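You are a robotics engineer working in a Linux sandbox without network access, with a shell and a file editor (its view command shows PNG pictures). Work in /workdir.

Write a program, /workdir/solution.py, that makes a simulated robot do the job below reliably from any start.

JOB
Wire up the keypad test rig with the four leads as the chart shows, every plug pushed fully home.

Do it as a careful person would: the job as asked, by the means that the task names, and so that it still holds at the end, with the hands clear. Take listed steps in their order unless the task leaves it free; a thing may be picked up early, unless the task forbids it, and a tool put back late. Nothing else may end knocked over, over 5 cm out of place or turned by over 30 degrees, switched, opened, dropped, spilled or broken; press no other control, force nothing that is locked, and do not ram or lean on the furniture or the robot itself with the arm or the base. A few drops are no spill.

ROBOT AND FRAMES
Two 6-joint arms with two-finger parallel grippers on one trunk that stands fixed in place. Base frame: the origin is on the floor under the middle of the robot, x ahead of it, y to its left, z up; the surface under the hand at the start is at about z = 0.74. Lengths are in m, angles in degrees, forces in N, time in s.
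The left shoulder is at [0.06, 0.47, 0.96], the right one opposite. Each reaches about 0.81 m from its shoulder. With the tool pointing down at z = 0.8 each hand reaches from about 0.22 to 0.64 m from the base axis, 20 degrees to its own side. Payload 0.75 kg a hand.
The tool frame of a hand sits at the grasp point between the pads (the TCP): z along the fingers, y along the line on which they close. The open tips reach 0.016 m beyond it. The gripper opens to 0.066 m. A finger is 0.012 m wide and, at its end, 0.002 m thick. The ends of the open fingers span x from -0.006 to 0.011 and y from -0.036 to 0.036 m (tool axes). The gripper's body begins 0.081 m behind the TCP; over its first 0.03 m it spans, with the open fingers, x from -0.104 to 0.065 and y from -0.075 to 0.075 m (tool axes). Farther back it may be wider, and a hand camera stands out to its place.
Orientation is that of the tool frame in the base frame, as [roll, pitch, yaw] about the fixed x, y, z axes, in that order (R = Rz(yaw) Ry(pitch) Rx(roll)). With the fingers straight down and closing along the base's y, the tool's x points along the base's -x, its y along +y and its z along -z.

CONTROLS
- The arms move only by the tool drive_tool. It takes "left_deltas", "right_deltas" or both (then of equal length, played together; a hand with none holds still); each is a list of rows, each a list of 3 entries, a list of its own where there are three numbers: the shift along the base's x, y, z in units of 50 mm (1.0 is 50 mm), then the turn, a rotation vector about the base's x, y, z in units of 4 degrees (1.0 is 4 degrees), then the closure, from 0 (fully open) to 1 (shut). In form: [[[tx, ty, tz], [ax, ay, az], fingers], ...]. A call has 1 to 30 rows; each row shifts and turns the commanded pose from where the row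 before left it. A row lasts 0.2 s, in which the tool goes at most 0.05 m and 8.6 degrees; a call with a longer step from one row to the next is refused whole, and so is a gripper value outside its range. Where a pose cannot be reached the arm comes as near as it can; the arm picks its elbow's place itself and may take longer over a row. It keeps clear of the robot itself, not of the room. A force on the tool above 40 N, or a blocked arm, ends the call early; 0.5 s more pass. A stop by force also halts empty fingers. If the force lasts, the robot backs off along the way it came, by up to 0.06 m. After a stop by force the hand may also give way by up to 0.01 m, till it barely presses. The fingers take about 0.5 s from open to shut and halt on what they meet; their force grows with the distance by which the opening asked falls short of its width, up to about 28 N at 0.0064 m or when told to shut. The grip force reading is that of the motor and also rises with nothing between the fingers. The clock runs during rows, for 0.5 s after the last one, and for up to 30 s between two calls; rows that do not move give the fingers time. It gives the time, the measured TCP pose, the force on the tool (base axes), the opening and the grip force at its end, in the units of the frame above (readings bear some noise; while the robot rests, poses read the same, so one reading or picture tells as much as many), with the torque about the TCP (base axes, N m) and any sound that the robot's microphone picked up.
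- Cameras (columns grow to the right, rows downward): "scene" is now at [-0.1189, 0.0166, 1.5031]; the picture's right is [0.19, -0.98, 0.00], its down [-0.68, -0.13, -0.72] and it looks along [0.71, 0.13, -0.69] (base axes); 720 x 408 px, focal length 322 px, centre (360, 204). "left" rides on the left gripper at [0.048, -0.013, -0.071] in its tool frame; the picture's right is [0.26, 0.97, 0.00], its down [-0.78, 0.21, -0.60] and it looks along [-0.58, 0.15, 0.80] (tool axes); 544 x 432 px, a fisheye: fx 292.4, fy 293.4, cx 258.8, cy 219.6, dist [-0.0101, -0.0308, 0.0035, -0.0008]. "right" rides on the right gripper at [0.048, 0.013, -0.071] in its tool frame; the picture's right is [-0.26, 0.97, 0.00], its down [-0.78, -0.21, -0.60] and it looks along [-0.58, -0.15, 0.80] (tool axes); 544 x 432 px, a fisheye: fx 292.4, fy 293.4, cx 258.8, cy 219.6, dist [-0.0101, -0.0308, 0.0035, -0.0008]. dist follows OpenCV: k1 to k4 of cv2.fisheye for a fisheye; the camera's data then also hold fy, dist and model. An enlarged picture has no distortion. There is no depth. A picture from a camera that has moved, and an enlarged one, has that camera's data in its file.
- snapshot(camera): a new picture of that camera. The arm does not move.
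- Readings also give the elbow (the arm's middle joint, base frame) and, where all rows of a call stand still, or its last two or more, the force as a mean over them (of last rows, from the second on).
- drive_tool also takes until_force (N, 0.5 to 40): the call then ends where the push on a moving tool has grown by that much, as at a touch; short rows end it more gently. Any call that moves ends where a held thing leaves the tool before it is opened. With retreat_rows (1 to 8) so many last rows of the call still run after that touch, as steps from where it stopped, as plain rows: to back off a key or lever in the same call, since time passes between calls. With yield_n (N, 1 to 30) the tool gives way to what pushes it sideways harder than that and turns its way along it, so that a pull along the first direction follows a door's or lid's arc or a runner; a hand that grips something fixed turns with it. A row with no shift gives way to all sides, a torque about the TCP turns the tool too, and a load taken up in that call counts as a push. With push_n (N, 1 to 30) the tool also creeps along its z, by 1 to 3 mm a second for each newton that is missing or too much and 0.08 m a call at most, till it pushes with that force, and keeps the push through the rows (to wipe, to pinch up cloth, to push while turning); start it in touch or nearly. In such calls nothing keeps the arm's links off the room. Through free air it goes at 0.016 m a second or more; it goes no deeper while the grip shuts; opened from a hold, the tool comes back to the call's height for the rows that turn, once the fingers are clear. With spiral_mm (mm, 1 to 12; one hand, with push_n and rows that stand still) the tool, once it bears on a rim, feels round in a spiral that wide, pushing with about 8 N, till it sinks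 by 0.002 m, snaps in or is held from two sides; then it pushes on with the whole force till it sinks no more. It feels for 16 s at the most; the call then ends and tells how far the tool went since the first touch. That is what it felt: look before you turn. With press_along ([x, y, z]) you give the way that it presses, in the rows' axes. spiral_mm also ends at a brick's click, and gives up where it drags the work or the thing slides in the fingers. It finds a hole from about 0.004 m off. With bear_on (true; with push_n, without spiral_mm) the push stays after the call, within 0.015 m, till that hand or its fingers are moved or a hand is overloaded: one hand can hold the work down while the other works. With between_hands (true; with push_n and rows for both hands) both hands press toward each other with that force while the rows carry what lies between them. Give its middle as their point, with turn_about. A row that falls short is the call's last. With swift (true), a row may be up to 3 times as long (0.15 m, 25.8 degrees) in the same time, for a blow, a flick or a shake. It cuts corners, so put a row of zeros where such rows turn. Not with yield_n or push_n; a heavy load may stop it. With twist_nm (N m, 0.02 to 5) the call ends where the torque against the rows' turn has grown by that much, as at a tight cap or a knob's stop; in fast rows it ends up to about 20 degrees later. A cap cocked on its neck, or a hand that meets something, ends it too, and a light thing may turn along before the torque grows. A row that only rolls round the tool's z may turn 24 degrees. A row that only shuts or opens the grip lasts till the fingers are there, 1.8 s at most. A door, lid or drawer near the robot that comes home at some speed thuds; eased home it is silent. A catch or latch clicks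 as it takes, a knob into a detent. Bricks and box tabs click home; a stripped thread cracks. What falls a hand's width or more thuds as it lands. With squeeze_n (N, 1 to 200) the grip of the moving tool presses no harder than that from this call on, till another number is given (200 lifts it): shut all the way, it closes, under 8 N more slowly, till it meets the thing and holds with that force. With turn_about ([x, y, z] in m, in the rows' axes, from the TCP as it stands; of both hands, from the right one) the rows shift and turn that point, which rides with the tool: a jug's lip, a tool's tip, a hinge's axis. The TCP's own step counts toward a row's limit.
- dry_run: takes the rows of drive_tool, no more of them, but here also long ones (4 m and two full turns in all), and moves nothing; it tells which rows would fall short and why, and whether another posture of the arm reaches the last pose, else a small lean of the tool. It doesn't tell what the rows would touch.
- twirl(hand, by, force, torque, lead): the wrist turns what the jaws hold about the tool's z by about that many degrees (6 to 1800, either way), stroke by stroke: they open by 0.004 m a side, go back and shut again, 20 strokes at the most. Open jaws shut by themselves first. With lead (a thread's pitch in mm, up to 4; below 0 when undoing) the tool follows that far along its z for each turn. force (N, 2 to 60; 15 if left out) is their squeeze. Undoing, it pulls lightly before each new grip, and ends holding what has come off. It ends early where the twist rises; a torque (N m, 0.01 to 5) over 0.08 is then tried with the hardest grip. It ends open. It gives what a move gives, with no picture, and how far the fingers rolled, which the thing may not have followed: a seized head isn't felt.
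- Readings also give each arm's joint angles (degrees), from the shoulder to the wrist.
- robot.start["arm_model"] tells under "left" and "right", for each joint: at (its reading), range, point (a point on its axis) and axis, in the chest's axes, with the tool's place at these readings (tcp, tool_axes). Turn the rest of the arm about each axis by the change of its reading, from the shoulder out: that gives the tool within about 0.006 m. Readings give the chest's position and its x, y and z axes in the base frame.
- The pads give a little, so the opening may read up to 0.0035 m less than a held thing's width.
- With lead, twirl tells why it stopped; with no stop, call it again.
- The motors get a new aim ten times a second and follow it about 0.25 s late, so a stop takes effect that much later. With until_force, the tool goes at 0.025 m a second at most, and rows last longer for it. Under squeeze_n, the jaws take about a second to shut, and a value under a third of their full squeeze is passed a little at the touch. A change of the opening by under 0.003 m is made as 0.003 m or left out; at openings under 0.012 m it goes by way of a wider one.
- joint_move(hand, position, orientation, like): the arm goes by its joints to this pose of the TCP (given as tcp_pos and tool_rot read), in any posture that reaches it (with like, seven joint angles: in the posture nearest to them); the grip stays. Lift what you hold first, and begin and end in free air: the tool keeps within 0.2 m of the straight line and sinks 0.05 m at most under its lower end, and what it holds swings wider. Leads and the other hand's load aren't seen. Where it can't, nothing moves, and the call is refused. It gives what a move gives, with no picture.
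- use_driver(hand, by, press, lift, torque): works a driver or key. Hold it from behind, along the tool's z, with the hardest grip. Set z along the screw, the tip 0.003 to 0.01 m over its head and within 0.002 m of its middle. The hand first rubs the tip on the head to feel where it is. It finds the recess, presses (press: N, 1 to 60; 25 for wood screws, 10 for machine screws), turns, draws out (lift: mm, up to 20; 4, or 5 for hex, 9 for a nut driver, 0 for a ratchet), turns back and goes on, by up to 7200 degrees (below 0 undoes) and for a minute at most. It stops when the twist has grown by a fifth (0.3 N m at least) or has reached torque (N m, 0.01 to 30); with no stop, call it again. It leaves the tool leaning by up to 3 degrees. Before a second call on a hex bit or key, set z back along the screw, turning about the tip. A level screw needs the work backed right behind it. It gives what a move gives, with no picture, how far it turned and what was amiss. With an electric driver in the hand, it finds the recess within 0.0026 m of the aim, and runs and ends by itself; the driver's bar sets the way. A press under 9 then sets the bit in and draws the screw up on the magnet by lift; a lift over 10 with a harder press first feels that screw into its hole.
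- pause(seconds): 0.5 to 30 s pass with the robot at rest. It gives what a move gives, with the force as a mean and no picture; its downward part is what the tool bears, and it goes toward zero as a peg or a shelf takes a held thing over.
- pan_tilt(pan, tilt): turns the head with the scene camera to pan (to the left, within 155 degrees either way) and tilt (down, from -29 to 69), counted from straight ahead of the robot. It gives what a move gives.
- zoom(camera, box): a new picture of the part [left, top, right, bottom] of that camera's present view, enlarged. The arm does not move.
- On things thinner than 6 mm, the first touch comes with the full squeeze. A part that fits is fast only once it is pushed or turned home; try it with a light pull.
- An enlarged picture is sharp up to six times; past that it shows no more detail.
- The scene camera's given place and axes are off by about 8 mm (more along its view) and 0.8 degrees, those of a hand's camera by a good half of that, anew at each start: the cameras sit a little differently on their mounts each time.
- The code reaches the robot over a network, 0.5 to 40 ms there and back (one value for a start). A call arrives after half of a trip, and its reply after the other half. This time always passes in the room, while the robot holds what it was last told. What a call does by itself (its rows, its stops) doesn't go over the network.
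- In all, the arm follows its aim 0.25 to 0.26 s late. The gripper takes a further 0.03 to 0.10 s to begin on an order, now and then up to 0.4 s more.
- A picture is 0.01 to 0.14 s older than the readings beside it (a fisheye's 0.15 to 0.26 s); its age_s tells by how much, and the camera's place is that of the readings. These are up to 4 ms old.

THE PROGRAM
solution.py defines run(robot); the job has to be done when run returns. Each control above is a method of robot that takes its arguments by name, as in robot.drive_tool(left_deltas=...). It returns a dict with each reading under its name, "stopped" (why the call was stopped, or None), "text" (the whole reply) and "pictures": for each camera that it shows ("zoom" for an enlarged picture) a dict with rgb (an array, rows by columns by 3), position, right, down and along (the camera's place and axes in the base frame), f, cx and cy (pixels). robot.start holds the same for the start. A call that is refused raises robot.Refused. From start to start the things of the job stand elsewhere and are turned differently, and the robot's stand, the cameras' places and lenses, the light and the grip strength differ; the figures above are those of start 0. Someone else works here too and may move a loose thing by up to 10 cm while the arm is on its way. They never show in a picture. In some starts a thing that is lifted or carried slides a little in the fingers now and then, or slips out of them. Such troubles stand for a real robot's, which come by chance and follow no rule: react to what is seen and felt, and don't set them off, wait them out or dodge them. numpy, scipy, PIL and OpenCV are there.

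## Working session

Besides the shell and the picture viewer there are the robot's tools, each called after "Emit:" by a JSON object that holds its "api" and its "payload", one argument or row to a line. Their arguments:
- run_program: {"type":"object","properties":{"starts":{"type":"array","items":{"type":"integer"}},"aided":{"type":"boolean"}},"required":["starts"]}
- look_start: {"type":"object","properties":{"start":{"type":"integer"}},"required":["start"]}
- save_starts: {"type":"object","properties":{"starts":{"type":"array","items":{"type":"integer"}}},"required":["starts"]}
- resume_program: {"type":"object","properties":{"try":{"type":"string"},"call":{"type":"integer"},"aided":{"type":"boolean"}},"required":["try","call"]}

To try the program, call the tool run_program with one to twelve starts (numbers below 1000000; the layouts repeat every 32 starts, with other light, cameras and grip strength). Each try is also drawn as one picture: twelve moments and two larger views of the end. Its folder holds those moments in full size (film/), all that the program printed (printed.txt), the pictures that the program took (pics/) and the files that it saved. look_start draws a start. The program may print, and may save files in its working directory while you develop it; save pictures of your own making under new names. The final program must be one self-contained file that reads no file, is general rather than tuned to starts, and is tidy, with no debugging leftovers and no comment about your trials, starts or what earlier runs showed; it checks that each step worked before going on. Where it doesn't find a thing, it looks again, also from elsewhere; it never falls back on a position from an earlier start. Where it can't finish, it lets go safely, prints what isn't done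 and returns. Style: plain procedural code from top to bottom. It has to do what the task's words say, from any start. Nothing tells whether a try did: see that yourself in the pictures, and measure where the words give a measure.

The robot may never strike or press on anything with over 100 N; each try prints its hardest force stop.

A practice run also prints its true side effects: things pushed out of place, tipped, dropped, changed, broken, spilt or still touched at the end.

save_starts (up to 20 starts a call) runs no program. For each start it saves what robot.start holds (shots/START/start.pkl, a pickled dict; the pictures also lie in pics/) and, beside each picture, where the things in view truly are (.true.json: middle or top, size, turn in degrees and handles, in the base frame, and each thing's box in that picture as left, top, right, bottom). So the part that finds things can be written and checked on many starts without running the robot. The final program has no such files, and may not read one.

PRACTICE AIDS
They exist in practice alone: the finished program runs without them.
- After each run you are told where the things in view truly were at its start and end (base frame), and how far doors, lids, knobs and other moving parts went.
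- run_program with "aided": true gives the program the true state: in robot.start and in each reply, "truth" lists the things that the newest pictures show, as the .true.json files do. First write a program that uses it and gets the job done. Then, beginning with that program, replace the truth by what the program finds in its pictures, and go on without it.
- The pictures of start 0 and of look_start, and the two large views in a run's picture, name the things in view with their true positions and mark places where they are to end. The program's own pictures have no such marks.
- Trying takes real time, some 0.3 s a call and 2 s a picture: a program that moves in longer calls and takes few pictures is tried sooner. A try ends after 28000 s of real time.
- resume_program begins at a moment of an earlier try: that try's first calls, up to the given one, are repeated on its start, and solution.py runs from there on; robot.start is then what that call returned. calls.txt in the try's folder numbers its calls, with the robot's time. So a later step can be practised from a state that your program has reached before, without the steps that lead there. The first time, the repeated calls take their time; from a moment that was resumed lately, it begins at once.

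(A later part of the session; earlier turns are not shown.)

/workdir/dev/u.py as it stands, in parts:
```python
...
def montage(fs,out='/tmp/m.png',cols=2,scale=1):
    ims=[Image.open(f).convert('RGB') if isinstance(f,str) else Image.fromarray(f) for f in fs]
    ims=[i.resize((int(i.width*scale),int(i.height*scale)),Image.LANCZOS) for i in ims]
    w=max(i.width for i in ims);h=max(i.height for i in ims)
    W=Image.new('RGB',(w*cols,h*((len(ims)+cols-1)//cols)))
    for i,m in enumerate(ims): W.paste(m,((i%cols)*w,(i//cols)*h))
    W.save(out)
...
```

Emit:
{"api": "run_program", "payload": {
  "starts": [1,2,4,5,6,7,8,9,10,11,12,13]
}}

```text
start 1: the program ran to its end; ended at 48 s after 46 calls; force stops 0; side effects: none; picture: runs/036_start1/film.png
truly, at the start (base frame, m): red lead middle [0.481, 0.034, 0.743]; red plug middle [0.464, 0.215, 0.746], turned 5.0 degrees; red plug middle [0.498, -0.147, 0.746], turned -175.0 degrees; yellow lead middle [0.432, 0.084, 0.743]; yellow plug middle [0.402, 0.321, 0.746], turned 7.0 degrees; yellow plug middle [0.463, -0.152, 0.746], turned -173.0 degrees; green lead middle [0.339, 0.101, 0.743]; green plug middle [0.332, 0.34, 0.746], turned 2.0 degrees; green plug middle [0.346, -0.138, 0.746], turned -178.0 degrees; blue lead middle [0.32, 0.206, 0.742]; blue plug middle [0.321, 0.48, 0.746], turned 0.0 degrees; blue plug middle [0.317, -0.067, 0.746], turned 180.0 degrees
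truly, at the end (base frame, m): red lead middle [0.481, 0.034, 0.743]; red plug middle [0.464, 0.215, 0.746], turned 5.0 degrees; red plug middle [0.498, -0.147, 0.746], turned -175.0 degrees; yellow lead middle [0.432, 0.084, 0.743]; yellow plug middle [0.402, 0.321, 0.746], turned 7.0 degrees; yellow plug middle [0.463, -0.152, 0.746], turned -173.0 degrees; green lead middle [0.339, 0.101, 0.743]; green plug middle [0.332, 0.34, 0.746], turned 2.0 degrees; green plug middle [0.346, -0.138, 0.746], turned -178.0 degrees; blue lead middle [0.32, 0.206, 0.742]; blue plug middle [0.321, 0.48, 0.746], turned 0.0 degrees; blue plug middle [0.317, -0.067, 0.746], turned 180.0 degrees; top frame middle [0.46, -0.442, 0.761], turned -90.0 degrees; green membrane middle [0.46, -0.53, 0.757], turned -90.0 degrees; parts rest middle [0.46, -0.53, 0.748], turned -90.0 degrees; blue dome sheet middle [0.46, -0.618, 0.759], turned -90.0 degrees
  47.6  * first (np.float64(4.149991083108799), 'red', 'plug') [534.5   64.11 785.  ]

start 2: the program ran to its end; ended at 46 s after 46 calls; force stops 0; side effects: none; picture: runs/036_start2/film.png
truly, at the start (base frame, m): red lead middle [0.477, 0.123, 0.743]; red plug middle [0.455, 0.303, 0.746], turned 5.0 degrees; red plug middle [0.499, -0.057, 0.746], turned -173.0 degrees; yellow lead middle [0.463, 0.035, 0.744]; yellow plug middle [0.509, 0.269, 0.746], turned -9.0 degrees; yellow plug middle [0.435, -0.202, 0.746], turned 176.0 degrees; green lead middle [0.393, 0.116, 0.743]; green plug middle [0.355, 0.352, 0.746], turned 9.0 degrees; green plug middle [0.43, -0.12, 0.746], turned -171.0 degrees; blue lead middle [0.325, 0.058, 0.742]; blue plug middle [0.297, 0.33, 0.746], turned 6.0 degrees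; blue plug middle [0.351, -0.214, 0.746], turned -174.0 degrees
truly, at the end (base frame, m): red lead middle [0.477, 0.123, 0.743]; red plug middle [0.455, 0.303, 0.746], turned 5.0 degrees; red plug middle [0.499, -0.057, 0.746], turned -173.0 degrees; yellow lead middle [0.463, 0.035, 0.744]; yellow plug middle [0.509, 0.269, 0.746], turned -9.0 degrees; yellow plug middle [0.435, -0.202, 0.746], turned 176.0 degrees; green lead middle [0.393, 0.116, 0.743]; green plug middle [0.355, 0.352, 0.746], turned 9.0 degrees; green plug middle [0.43, -0.12, 0.746], turned -171.0 degrees; blue lead middle [0.325, 0.058, 0.742]; blue plug middle [0.297, 0.33, 0.746], turned 6.0 degrees; blue plug middle [0.351, -0.214, 0.746], turned -174.0 degrees; top frame middle [0.46, -0.442, 0.761], turned -90.0 degrees; green membrane middle [0.46, -0.53, 0.757], turned -90.0 degrees; parts rest middle [0.46, -0.53, 0.748], turned -90.0 degrees; blue dome sheet middle [0.46, -0.618, 0.759], turned -90.0 degrees
  46.3  * first (np.float64(-1.2287169954894641), 'yellow', 'cable') [542.78  61.68 785.  ]

start 4: the program ran to its end; ended at 46 s after 46 calls; force stops 0; side effects: none; picture: runs/036_start4/film.png
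truly, at the start (base frame, m): red lead middle [0.444, 0.131, 0.744]; red plug middle [0.458, 0.312, 0.746], turned -1.0 degrees; red plug middle [0.419, -0.049, 0.746], turned 171.0 degrees; yellow lead middle [0.388, 0.039, 0.743]; yellow plug middle [0.4, 0.277, 0.746], turned -3.0 degrees; yellow plug middle [0.376, -0.199, 0.746], turned 177.0 degrees; green lead middle [0.351, 0.118, 0.743]; green plug middle [0.363, 0.357, 0.746], turned -3.0 degrees; green plug middle [0.339, -0.12, 0.746], turned 177.0 degrees; blue lead middle [0.423, 0.137, 0.742]; blue plug middle [0.403, 0.409, 0.746], turned 9.0 degrees; blue plug middle [0.477, -0.127, 0.746], turned -166.0 degrees
truly, at the end (base frame, m): red lead middle [0.444, 0.131, 0.744]; red plug middle [0.458, 0.312, 0.746], turned -1.0 degrees; red plug middle [0.419, -0.049, 0.746], turned 171.0 degrees; yellow lead middle [0.388, 0.039, 0.743]; yellow plug middle [0.4, 0.277, 0.746], turned -3.0 degrees; yellow plug middle [0.376, -0.199, 0.746], turned 177.0 degrees; green lead middle [0.351, 0.118, 0.743]; green plug middle [0.363, 0.357, 0.746], turned -3.0 degrees; green plug middle [0.339, -0.12, 0.746], turned 177.0 degrees; blue lead middle [0.423, 0.137, 0.742]; blue plug middle [0.403, 0.409, 0.746], turned 9.0 degrees; blue plug middle [0.477, -0.127, 0.746], turned -166.0 degrees; top frame middle [0.46, -0.392, 0.761], turned -90.0 degrees; green membrane middle [0.46, -0.48, 0.757], turned -90.0 degrees; parts rest middle [0.46, -0.48, 0.748], turned -90.0 degrees; blue dome sheet middle [0.46, -0.568, 0.759], turned -90.0 degrees
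  46.4  * first (np.float64(3.045129851806689), 'red', 'plug') [525.43 101.2  785.  ]

start 5: the program ran to its end; ended at 46 s after 46 calls; force stops 0; side effects: none; picture: runs/036_start5/film.png
truly, at the start (base frame, m): red lead middle [0.416, 0.028, 0.743]; red plug middle [0.432, 0.209, 0.746], turned -5.0 degrees; red plug middle [0.401, -0.153, 0.746], turned 175.0 degrees; yellow lead middle [0.476, 0.072, 0.743]; yellow plug middle [0.49, 0.31, 0.746], turned -3.0 degrees; yellow plug middle [0.462, -0.166, 0.746], turned 177.0 degrees; green lead middle [0.364, 0.091, 0.743]; green plug middle [0.373, 0.33, 0.746], turned -2.0 degrees; green plug middle [0.356, -0.148, 0.746], turned 178.0 degrees; blue lead middle [0.281, 0.093, 0.742]; blue plug middle [0.264, 0.366, 0.746], turned 3.0 degrees; blue plug middle [0.297, -0.18, 0.746], turned -177.0 degrees
truly, at the end (base frame, m): red lead middle [0.416, 0.028, 0.743]; red plug middle [0.432, 0.209, 0.746], turned -5.0 degrees; red plug middle [0.401, -0.153, 0.746], turned 175.0 degrees; yellow lead middle [0.476, 0.072, 0.743]; yellow plug middle [0.49, 0.31, 0.746], turned -3.0 degrees; yellow plug middle [0.462, -0.166, 0.746], turned 177.0 degrees; green lead middle [0.364, 0.091, 0.743]; green plug middle [0.373, 0.33, 0.746], turned -2.0 degrees; green plug middle [0.356, -0.148, 0.746], turned 178.0 degrees; blue lead middle [0.281, 0.093, 0.742]; blue plug middle [0.264, 0.366, 0.746], turned 3.0 degrees; blue plug middle [0.297, -0.18, 0.746], turned -177.0 degrees; top frame middle [0.46, -0.442, 0.761], turned -90.0 degrees; green membrane middle [0.46, -0.53, 0.757], turned -90.0 degrees; parts rest middle [0.46, -0.53, 0.748], turned -90.0 degrees; blue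 dome sheet middle [0.46, -0.618, 0.759], turned -90.0 degrees
  46.2  * first (np.float64(-0.4884266322157904), 'yellow', 'cable') [523.76  63.37 785.  ]

start 6: the program ran to its end; ended at 47 s after 46 calls; force stops 0; side effects: none; picture: runs/036_start6/film.png
truly, at the start (base frame, m): red lead middle [0.4, 0.056, 0.743]; red plug middle [0.372, 0.235, 0.746], turned 8.0 degrees; red plug middle [0.427, -0.123, 0.746], turned -173.0 degrees; yellow lead middle [0.4, 0.03, 0.744]; yellow plug middle [0.413, 0.259, 0.746], turned 21.0 degrees; yellow plug middle [0.388, -0.198, 0.746], turned -160.0 degrees; green lead middle [0.464, 0.115, 0.743]; green plug middle [0.441, 0.353, 0.746], turned 6.0 degrees; green plug middle [0.487, -0.123, 0.746], turned -174.0 degrees; blue lead middle [0.284, 0.054, 0.742]; blue plug middle [0.277, 0.327, 0.746], turned 1.0 degrees; blue plug middle [0.291, -0.219, 0.746], turned -179.0 degrees; top frame middle [0.46, -0.442, 0.761], turned -90.0 degrees
truly, at the end (base frame, m): red lead middle [0.4, 0.056, 0.743]; red plug middle [0.372, 0.235, 0.746], turned 8.0 degrees; red plug middle [0.427, -0.123, 0.746], turned -173.0 degrees; yellow lead middle [0.4, 0.03, 0.744]; yellow plug middle [0.413, 0.259, 0.746], turned 21.0 degrees; yellow plug middle [0.388, -0.198, 0.746], turned -160.0 degrees; green lead middle [0.464, 0.115, 0.743]; green plug middle [0.441, 0.353, 0.746], turned 6.0 degrees; green plug middle [0.487, -0.123, 0.746], turned -174.0 degrees; blue lead middle [0.284, 0.054, 0.742]; blue plug middle [0.277, 0.327, 0.746], turned 1.0 degrees; blue plug middle [0.291, -0.219, 0.746], turned -179.0 degrees; top frame middle [0.46, -0.442, 0.761], turned -90.0 degrees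; green membrane middle [0.46, -0.53, 0.757], turned -90.0 degrees; parts rest middle [0.46, -0.53, 0.748], turned -90.0 degrees; blue dome sheet middle [0.46, -0.618, 0.759], turned -90.0 degrees
  46.9  * first (np.float64(3.5882839147478114), 'green', 'plug') [517.32  73.27 785.  ]

start 7: the program ran to its end; ended at 45 s after 46 calls; force stops 0; side effects: none; picture: runs/036_start7/film.png
truly, at the start (base frame, m): red lead middle [0.426, 0.088, 0.745]; red plug middle [0.406, 0.268, 0.746], turned 14.0 degrees; red plug middle [0.408, -0.09, 0.746], turned 166.0 degrees; yellow lead middle [0.394, 0.12, 0.743]; yellow plug middle [0.435, 0.354, 0.746], turned -5.0 degrees; yellow plug middle [0.365, -0.115, 0.746], turned 179.0 degrees; green lead middle [0.34, 0.111, 0.743]; green plug middle [0.385, 0.346, 0.746], turned -11.0 degrees; green plug middle [0.295, -0.124, 0.746], turned 169.0 degrees; blue lead middle [0.279, 0.27, 0.742]; blue plug middle [0.282, 0.544, 0.746], turned -1.0 degrees; blue plug middle [0.276, -0.003, 0.746], turned 179.0 degrees
truly, at the end (base frame, m): red lead middle [0.426, 0.088, 0.745]; red plug middle [0.406, 0.268, 0.746], turned 14.0 degrees; red plug middle [0.408, -0.09, 0.746], turned 166.0 degrees; yellow lead middle [0.394, 0.12, 0.743]; yellow plug middle [0.435, 0.354, 0.746], turned -5.0 degrees; yellow plug middle [0.365, -0.115, 0.746], turned 179.0 degrees; green lead middle [0.34, 0.111, 0.743]; green plug middle [0.385, 0.346, 0.746], turned -11.0 degrees; green plug middle [0.295, -0.124, 0.746], turned 169.0 degrees; blue lead middle [0.279, 0.27, 0.742]; blue plug middle [0.282, 0.544, 0.746], turned -1.0 degrees; blue plug middle [0.276, -0.003, 0.746], turned 179.0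 degrees; top frame middle [0.41, -0.392, 0.761], turned -90.0 degrees; green membrane middle [0.41, -0.48, 0.757], turned -90.0 degrees; parts rest middle [0.41, -0.48, 0.748], turned -90.0 degrees; blue dome sheet middle [0.41, -0.568, 0.759], turned -90.0 degrees
  45.4  * first (np.float64(2.6598755914839693), 'green', 'plug') [482.53 115.91 785.  ]

start 8: the program ran to its end; ended at 46 s after 46 calls; force stops 0; side effects: none; picture: runs/036_start8/film.png
truly, at the start (base frame, m): red lead middle [0.461, 0.152, 0.743]; red plug middle [0.49, 0.332, 0.746], turned -9.0 degrees; red plug middle [0.431, -0.027, 0.746], turned 171.0 degrees; yellow lead middle [0.398, 0.157, 0.743]; yellow plug middle [0.417, 0.394, 0.746], turned -4.0 degrees; yellow plug middle [0.356, -0.077, 0.747], turned 162.0 degrees; green lead middle [0.34, 0.229, 0.746]; green plug middle [0.309, 0.462, 0.746], turned -161.0 degrees; green plug middle [0.335, -0.009, 0.746], turned 1.0 degrees; blue lead middle [0.367, 0.069, 0.742]; blue plug middle [0.31, 0.336, 0.746], turned 12.0 degrees; blue plug middle [0.419, -0.2, 0.746], turned -168.0 degrees
truly, at the end (base frame, m): red lead middle [0.461, 0.152, 0.743]; red plug middle [0.49, 0.332, 0.746], turned -9.0 degrees; red plug middle [0.431, -0.027, 0.746], turned 171.0 degrees; yellow lead middle [0.398, 0.157, 0.743]; yellow plug middle [0.417, 0.394, 0.746], turned -4.0 degrees; yellow plug middle [0.356, -0.077, 0.747], turned 162.0 degrees; green lead middle [0.34, 0.229, 0.746]; green plug middle [0.309, 0.462, 0.746], turned -161.0 degrees; green plug middle [0.335, -0.009, 0.746], turned 1.0 degrees; blue lead middle [0.367, 0.069, 0.742]; blue plug middle [0.31, 0.336, 0.746], turned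 12.0 degrees; blue plug middle [0.419, -0.2, 0.746], turned -168.0 degrees; top frame middle [0.46, -0.392, 0.761], turned -90.0 degrees; green membrane middle [0.46, -0.48, 0.757], turned -90.0 degrees; parts rest middle [0.46, -0.48, 0.748], turned -90.0 degrees; blue dome sheet middle [0.46, -0.568, 0.759], turned -90.0 degrees
  46.4  * first (np.float64(1.9936739169857471), 'red', 'plug') [532.58 120.23 785.  ]

start 9: the program ran to its end; ended at 46 s after 46 calls; force stops 0; side effects: none; picture: runs/036_start9/film.png
truly, at the start (base frame, m): red lead middle [0.427, 0.087, 0.743]; red plug middle [0.405, 0.268, 0.746], turned 7.0 degrees; red plug middle [0.449, -0.093, 0.746], turned -173.0 degrees; yellow lead middle [0.335, -0.015, 0.743]; yellow plug middle [0.334, 0.223, 0.746], turned 0.0 degrees; yellow plug middle [0.335, -0.254, 0.746], turned -180.0 degrees; green lead middle [0.378, 0.141, 0.743]; green plug middle [0.349, 0.378, 0.746], turned 7.0 degrees; green plug middle [0.408, -0.096, 0.746], turned -173.0 degrees; blue lead middle [0.284, 0.14, 0.742]; blue plug middle [0.311, 0.412, 0.746], turned -6.0 degrees; blue plug middle [0.255, -0.132, 0.746], turned 174.0 degrees; top frame middle [0.41, -0.442, 0.761], turned -90.0 degrees
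truly, at the end (base frame, m): red lead middle [0.427, 0.087, 0.743]; red plug middle [0.405, 0.268, 0.746], turned 7.0 degrees; red plug middle [0.449, -0.093, 0.746], turned -173.0 degrees; yellow lead middle [0.335, -0.015, 0.743]; yellow plug middle [0.334, 0.223, 0.746], turned 0.0 degrees; yellow plug middle [0.335, -0.254, 0.746], turned -180.0 degrees; green lead middle [0.378, 0.141, 0.743]; green plug middle [0.349, 0.378, 0.746], turned 7.0 degrees; green plug middle [0.408, -0.096, 0.746], turned -173.0 degrees; blue lead middle [0.284, 0.14, 0.742]; blue plug middle [0.311, 0.412, 0.746], turned -6.0 degrees; blue plug middle [0.255, -0.132, 0.746], turned 174.0 degrees; top frame middle [0.41, -0.442, 0.761], turned -90.0 degrees; green membrane middle [0.41, -0.53, 0.757], turned -90.0 degrees; parts rest middle [0.41, -0.53, 0.748], turned -90.0 degrees; blue dome sheet middle [0.41, -0.618, 0.759], turned -90.0 degrees
  45.6  * first (np.float64(3.859712583515156), 'green', 'plug') [492.88  65.49 785.  ]

start 10: the program ran to its end; ended at 48 s after 46 calls; force stops 0; side effects: none; picture: runs/036_start10/film.png
truly, at the start (base frame, m): red lead middle [0.445, 0.009, 0.743]; red plug middle [0.48, 0.187, 0.746], turned -5.0 degrees; red plug middle [0.416, -0.17, 0.746], turned 174.0 degrees; yellow lead middle [0.432, 0.051, 0.743]; yellow plug middle [0.405, 0.282, 0.746], turned -6.0 degrees; yellow plug middle [0.474, -0.181, 0.746], turned -175.0 degrees; green lead middle [0.424, 0.035, 0.745]; green plug middle [0.47, 0.268, 0.746], turned -1.0 degrees; green plug middle [0.357, -0.193, 0.746], turned 166.0 degrees; blue lead middle [0.279, -0.008, 0.742]; blue plug middle [0.291, 0.265, 0.746], turned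 -3.0 degrees; blue plug middle [0.265, -0.281, 0.746], turned 177.0 degrees
truly, at the end (base frame, m): red lead middle [0.445, 0.009, 0.743]; red plug middle [0.48, 0.187, 0.746], turned -5.0 degrees; red plug middle [0.416, -0.17, 0.746], turned 174.0 degrees; yellow lead middle [0.432, 0.051, 0.743]; yellow plug middle [0.405, 0.282, 0.746], turned -6.0 degrees; yellow plug middle [0.474, -0.181, 0.746], turned -175.0 degrees; green lead middle [0.424, 0.035, 0.745]; green plug middle [0.47, 0.268, 0.746], turned -1.0 degrees; green plug middle [0.357, -0.193, 0.746], turned 166.0 degrees; blue lead middle [0.279, -0.008, 0.742]; blue plug middle [0.291, 0.265, 0.746], turned -3.0 degrees; blue plug middle [0.265, -0.281, 0.746], turned 177.0 degrees; top frame middle [0.46, -0.442, 0.761], turned -90.0 degrees; green membrane middle [0.46, -0.53, 0.757], turned -90.0 degrees; parts rest middle [0.46, -0.53, 0.748], turned -90.0 degrees; blue dome sheet middle [0.46, -0.618, 0.759], turned -90.0 degrees
  47.5  * first (np.float64(3.5598058939276522), 'yellow', 'plug') [522.7   58.67 785.  ]

start 11: the program ran to its end; ended at 47 s after 46 calls; force stops 0; side effects: none; picture: runs/036_start11/film.png
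truly, at the start (base frame, m): red lead middle [0.431, 0.061, 0.743]; red plug middle [0.419, 0.242, 0.746], turned 4.0 degrees; red plug middle [0.443, -0.12, 0.746], turned -176.0 degrees; yellow lead middle [0.353, 0.029, 0.743]; yellow plug middle [0.36, 0.268, 0.746], turned -2.0 degrees; yellow plug middle [0.346, -0.209, 0.746], turned 178.0 degrees; green lead middle [0.312, 0.136, 0.743]; green plug middle [0.306, 0.373, 0.746], turned -5.0 degrees; green plug middle [0.339, -0.102, 0.746], turned -176.0 degrees; blue lead middle [0.281, 0.036, 0.742]; blue plug middle [0.274, 0.31, 0.746], turned 2.0 degrees; blue plug middle [0.292, -0.238, 0.746], turned -178.0 degrees
truly, at the end (base frame, m): red lead middle [0.431, 0.061, 0.743]; red plug middle [0.419, 0.242, 0.746], turned 4.0 degrees; red plug middle [0.443, -0.12, 0.746], turned -176.0 degrees; yellow lead middle [0.353, 0.029, 0.743]; yellow plug middle [0.36, 0.268, 0.746], turned -2.0 degrees; yellow plug middle [0.346, -0.209, 0.746], turned 178.0 degrees; green lead middle [0.312, 0.136, 0.743]; green plug middle [0.306, 0.373, 0.746], turned -5.0 degrees; green plug middle [0.339, -0.102, 0.746], turned -176.0 degrees; blue lead middle [0.281, 0.036, 0.742]; blue plug middle [0.274, 0.31, 0.746], turned 2.0 degrees; blue plug middle [0.292, -0.238, 0.746], turned -178.0 degrees; top frame middle [0.41, -0.442, 0.761], turned -90.0 degrees; green membrane middle [0.41, -0.53, 0.757], turned -90.0 degrees; parts rest middle [0.41, -0.53, 0.748], turned -90.0 degrees; blue dome sheet middle [0.41, -0.618, 0.759], turned -90.0 degrees
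  46.9  * first (np.float64(3.4636440052135677), 'yellow', 'plug') [450.41  72.59 785.  ]

start 12: the program ran to its end; ended at 46 s after 46 calls; force stops 0; side effects: none; picture: runs/036_start12/film.png
truly, at the start (base frame, m): red lead middle [0.415, -0.013, 0.743]; red plug middle [0.392, 0.167, 0.746], turned 13.0 degrees; red plug middle [0.415, -0.194, 0.746], turned 178.0 degrees; yellow lead middle [0.37, 0.017, 0.743]; yellow plug middle [0.389, 0.255, 0.746], turned -6.0 degrees; yellow plug middle [0.35, -0.221, 0.746], turned 175.0 degrees; green lead middle [0.443, 0.025, 0.743]; green plug middle [0.423, 0.263, 0.746], turned 6.0 degrees; green plug middle [0.463, -0.213, 0.746], turned -175.0 degrees; blue lead middle [0.332, 0.172, 0.742]; blue plug middle [0.376, 0.442, 0.746], turned -9.0 degrees; blue plug middle [0.287, -0.098, 0.746], turned 171.0 degrees
truly, at the end (base frame, m): red lead middle [0.415, -0.013, 0.743]; red plug middle [0.392, 0.167, 0.746], turned 13.0 degrees; red plug middle [0.415, -0.194, 0.746], turned 178.0 degrees; yellow lead middle [0.37, 0.017, 0.743]; yellow plug middle [0.389, 0.255, 0.746], turned -6.0 degrees; yellow plug middle [0.35, -0.221, 0.746], turned 175.0 degrees; green lead middle [0.443, 0.025, 0.743]; green plug middle [0.423, 0.263, 0.746], turned 6.0 degrees; green plug middle [0.463, -0.213, 0.746], turned -175.0 degrees; blue lead middle [0.332, 0.172, 0.742]; blue plug middle [0.376, 0.442, 0.746], turned -9.0 degrees; blue plug middle [0.287, -0.098, 0.746], turned 171.0 degrees; top frame middle [0.46, -0.442, 0.761], turned -90.0 degrees; green membrane middle [0.46, -0.53, 0.757], turned -90.0 degrees; parts rest middle [0.46, -0.53, 0.748], turned -90.0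 degrees; blue dome sheet middle [0.46, -0.618, 0.759], turned -90.0 degrees
  46.4  * first (np.float64(3.1415626659382534), 'green', 'plug') [537.24  64.31 785.  ]

start 13: the program ran to its end; ended at 46 s after 46 calls; force stops 0; side effects: none; picture: runs/036_start13/film.png
truly, at the start (base frame, m): red lead middle [0.419, 0.175, 0.743]; red plug middle [0.425, 0.357, 0.746], turned -2.0 degrees; red plug middle [0.413, -0.006, 0.746], turned 178.0 degrees; yellow lead middle [0.329, 0.189, 0.743]; yellow plug middle [0.322, 0.426, 0.746], turned 3.0 degrees; yellow plug middle [0.345, -0.047, 0.747], turned -168.0 degrees; green lead middle [0.38, 0.179, 0.743]; green plug middle [0.376, 0.418, 0.746], turned 1.0 degrees; green plug middle [0.384, -0.06, 0.746], turned -179.0 degrees; blue lead middle [0.343, 0.072, 0.742]; blue plug middle [0.361, 0.344, 0.746], turned -1.0 degrees; blue plug middle [0.318, -0.2, 0.746], turned 175.0 degrees; wiring chart middle [0.763, 0.103, 0.99], turned -91.0 degrees
truly, at the end (base frame, m): red lead middle [0.419, 0.175, 0.743]; red plug middle [0.425, 0.357, 0.746], turned -2.0 degrees; red plug middle [0.413, -0.006, 0.746], turned 178.0 degrees; yellow lead middle [0.329, 0.189, 0.743]; yellow plug middle [0.322, 0.426, 0.746], turned 3.0 degrees; yellow plug middle [0.345, -0.047, 0.747], turned -168.0 degrees; green lead middle [0.38, 0.179, 0.743]; green plug middle [0.376, 0.418, 0.746], turned 1.0 degrees; green plug middle [0.384, -0.06, 0.746], turned -179.0 degrees; blue lead middle [0.343, 0.072, 0.742]; blue plug middle [0.361, 0.344, 0.746], turned -1.0 degrees; blue plug middle [0.318, -0.2, 0.746], turned 175.0 degrees; top frame middle [0.41, -0.442, 0.761], turned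 -90.0 degrees; green membrane middle [0.41, -0.53, 0.757], turned -90.0 degrees; parts rest middle [0.41, -0.53, 0.748], turned -90.0 degrees; blue dome sheet middle [0.41, -0.618, 0.759], turned -90.0 degrees
  45.6  * first (np.float64(3.0122574313804678), 'green', 'plug') [470.08  63.74 785.  ]
```

Emit:
{"api": "run_program", "payload": {
  "starts": [0,3,14,15]
}}

```text
start 0: the program ran to its end; ended at 46 s after 46 calls; force stops 0; side effects: none; picture: runs/037_start0/film.png
truly, at the start (base frame, m): red lead middle [0.485, 0.048, 0.743]; red plug middle [0.476, 0.23, 0.746], turned 3.0 degrees; red plug middle [0.493, -0.133, 0.746], turned -177.0 degrees; yellow lead middle [0.424, 0.209, 0.743]; yellow plug middle [0.448, 0.446, 0.746], turned -6.0 degrees; yellow plug middle [0.4, -0.028, 0.746], turned 175.0 degrees; green lead middle [0.333, 0.155, 0.743]; green plug middle [0.33, 0.394, 0.746], turned 1.0 degrees; green plug middle [0.336, -0.084, 0.746], turned -179.0 degrees; blue lead middle [0.388, 0.122, 0.742]; blue plug middle [0.386, 0.395, 0.746], turned 0.0 degrees; blue plug middle [0.39, -0.151, 0.746], turned -179.0 degrees
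truly, at the end (base frame, m): red lead middle [0.485, 0.048, 0.743]; red plug middle [0.476, 0.23, 0.746], turned 3.0 degrees; red plug middle [0.493, -0.133, 0.746], turned -177.0 degrees; yellow lead middle [0.424, 0.209, 0.743]; yellow plug middle [0.448, 0.446, 0.746], turned -6.0 degrees; yellow plug middle [0.4, -0.028, 0.746], turned 175.0 degrees; green lead middle [0.333, 0.155, 0.743]; green plug middle [0.33, 0.394, 0.746], turned 1.0 degrees; green plug middle [0.336, -0.084, 0.746], turned -179.0 degrees; blue lead middle [0.388, 0.122, 0.742]; blue plug middle [0.386, 0.395, 0.746], turned 0.0 degrees; blue plug middle [0.39, -0.151, 0.746], turned -179.0 degrees; top frame middle [0.46, -0.442, 0.761], turned -90.0 degrees; green membrane middle [0.46, -0.53, 0.757], turned -90.0 degrees; parts rest middle [0.46, -0.53, 0.748], turned -90.0 degrees; blue dome sheet middle [0.46, -0.618, 0.759], turned -90.0 degrees
  45.9  * first (np.float64(4.170866720431613), 'blue', 'plug') [537.24  61.32 785.  ]

start 3: the program ran to its end; ended at 47 s after 46 calls; force stops 0; side effects: none; picture: runs/037_start3/film.png
truly, at the start (base frame, m): red lead middle [0.402, 0.269, 0.743]; red plug middle [0.395, 0.45, 0.746], turned 5.0 degrees; red plug middle [0.414, 0.088, 0.746], turned -170.0 degrees; yellow lead middle [0.422, 0.134, 0.743]; yellow plug middle [0.436, 0.372, 0.746], turned -4.0 degrees; yellow plug middle [0.41, -0.104, 0.746], turned 177.0 degrees; green lead middle [0.375, 0.142, 0.743]; green plug middle [0.372, 0.381, 0.746], turned 1.0 degrees; green plug middle [0.378, -0.097, 0.746], turned -179.0 degrees; blue lead middle [0.262, 0.185, 0.742]; blue plug middle [0.261, 0.459, 0.746], turned 0.0 degrees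; blue plug middle [0.263, -0.088, 0.746], turned -180.0 degrees
truly, at the end (base frame, m): red lead middle [0.402, 0.269, 0.743]; red plug middle [0.395, 0.45, 0.746], turned 5.0 degrees; red plug middle [0.414, 0.088, 0.746], turned -170.0 degrees; yellow lead middle [0.422, 0.134, 0.743]; yellow plug middle [0.436, 0.372, 0.746], turned -4.0 degrees; yellow plug middle [0.41, -0.104, 0.746], turned 177.0 degrees; green lead middle [0.375, 0.142, 0.743]; green plug middle [0.372, 0.381, 0.746], turned 1.0 degrees; green plug middle [0.378, -0.097, 0.746], turned -179.0 degrees; blue lead middle [0.262, 0.185, 0.742]; blue plug middle [0.261, 0.459, 0.746], turned 0.0 degrees; blue plug middle [0.263, -0.088, 0.746], turned -180.0 degrees; top frame middle [0.41, -0.342, 0.761], turned -90.0 degrees; green membrane middle [0.41, -0.43, 0.757], turned -90.0 degrees; parts rest middle [0.41, -0.43, 0.748], turned -90.0 degrees; blue dome sheet middle [0.41, -0.518, 0.759], turned -90.0 degrees
  46.5  * first (np.float64(3.127592719130958), 'green', 'plug') [464.92 161.71 785.  ]

start 14: the program ran to its end; ended at 45 s after 46 calls; force stops 0; side effects: none; picture: runs/037_start14/film.png
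truly, at the start (base frame, m): red lead middle [0.405, 0.157, 0.744]; red plug middle [0.393, 0.337, 0.746], turned 8.0 degrees; red plug middle [0.383, -0.022, 0.746], turned 170.0 degrees; yellow lead middle [0.402, 0.087, 0.743]; yellow plug middle [0.361, 0.32, 0.746], turned 5.0 degrees; yellow plug middle [0.444, -0.145, 0.746], turned -170.0 degrees; green lead middle [0.341, 0.272, 0.743]; green plug middle [0.363, 0.509, 0.746], turned -5.0 degrees; green plug middle [0.324, 0.033, 0.746], turned 175.0 degrees; blue lead middle [0.239, 0.213, 0.742]; blue plug middle [0.225, 0.486, 0.746], turned 3.0 degrees; blue plug middle [0.253, -0.06, 0.746], turned -177.0 degrees; wiring chart middle [0.759, 0.2, 0.99], turned -90.0 degrees
truly, at the end (base frame, m): red lead middle [0.405, 0.157, 0.744]; red plug middle [0.393, 0.337, 0.746], turned 8.0 degrees; red plug middle [0.383, -0.022, 0.746], turned 170.0 degrees; yellow lead middle [0.402, 0.087, 0.743]; yellow plug middle [0.361, 0.32, 0.746], turned 5.0 degrees; yellow plug middle [0.444, -0.145, 0.746], turned -170.0 degrees; green lead middle [0.341, 0.272, 0.743]; green plug middle [0.363, 0.509, 0.746], turned -5.0 degrees; green plug middle [0.324, 0.033, 0.746], turned 175.0 degrees; blue lead middle [0.239, 0.213, 0.742]; blue plug middle [0.225, 0.486, 0.746], turned 3.0 degrees; blue plug middle [0.253, -0.06, 0.746], turned -177.0 degrees; top frame middle [0.41, -0.342, 0.761], turned -90.0 degrees; green membrane middle [0.41, -0.43, 0.757], turned -90.0 degrees; parts rest middle [0.41, -0.43, 0.748], turned -90.0 degrees; blue dome sheet middle [0.41, -0.518, 0.759], turned -90.0 degrees
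  45.1  * first (np.float64(3.347585579506699), 'green', 'plug') [455.17 165.27 785.  ]

start 15: the program ran to its end; ended at 46 s after 46 calls; force stops 0; side effects: none; picture: runs/037_start15/film.png
truly, at the start (base frame, m): red lead middle [0.491, 0.059, 0.743]; red plug middle [0.503, 0.24, 0.746], turned -7.0 degrees; red plug middle [0.495, -0.123, 0.746], turned -176.0 degrees; yellow lead middle [0.385, 0.192, 0.743]; yellow plug middle [0.37, 0.43, 0.746], turned 3.0 degrees; yellow plug middle [0.399, -0.046, 0.746], turned -177.0 degrees; green lead middle [0.447, 0.074, 0.743]; green plug middle [0.484, 0.31, 0.746], turned -8.0 degrees; green plug middle [0.411, -0.162, 0.746], turned 171.0 degrees; blue lead middle [0.342, 0.228, 0.742]; blue plug middle [0.35, 0.501, 0.746], turned -2.0 degrees; blue plug middle [0.333, -0.046, 0.746], turned 178.0 degrees
truly, at the end (base frame, m): red lead middle [0.491, 0.059, 0.743]; red plug middle [0.503, 0.24, 0.746], turned -7.0 degrees; red plug middle [0.495, -0.123, 0.746], turned -176.0 degrees; yellow lead middle [0.385, 0.192, 0.743]; yellow plug middle [0.37, 0.43, 0.746], turned 3.0 degrees; yellow plug middle [0.399, -0.046, 0.746], turned -177.0 degrees; green lead middle [0.447, 0.074, 0.743]; green plug middle [0.484, 0.31, 0.746], turned -8.0 degrees; green plug middle [0.411, -0.162, 0.746], turned 171.0 degrees; blue lead middle [0.342, 0.228, 0.742]; blue plug middle [0.35, 0.501, 0.746], turned -2.0 degrees; blue plug middle [0.333, -0.046, 0.746], turned 178.0 degrees; top frame middle [0.46, -0.442, 0.761], turned -90.0 degrees; green membrane middle [0.46, -0.53, 0.757], turned -90.0 degrees; parts rest middle [0.46, -0.53, 0.748], turned -90.0 degrees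; blue dome sheet middle [0.46, -0.618, 0.759], turned -90.0 degrees
  45.5  * first (np.float64(-0.6917323073503864), 'red', 'cable') [545.6   64.89 785.  ]
```

```bash
cd /workdir/dev; python3 -c "
from u import *
import glob
ims=[]
for s in range(16):
    d=sorted(glob.glob('../runs/03[67]_start%d'%s))[-1]
    im=np.array(Image.open(sorted(glob.glob(d+'/m*.png'))[0]))[:300].copy()
    cv2.putText(im,str(s),(10,40),0,1.2,(255,255,255),2);ims.append(im)
montage(ims,cols=2,scale=.9)
"; grep -h "reg " ../runs/03[67]*/log.txt | awk '{print $6}' | sort -n | head -20 | tr '\n' ' '
```

```text
-40 -40 -40 -40 -40 -40 -40 -40 -40 -40 -40 -40 -40 -40 -40 -40 -35 -30 -30 -30 
```

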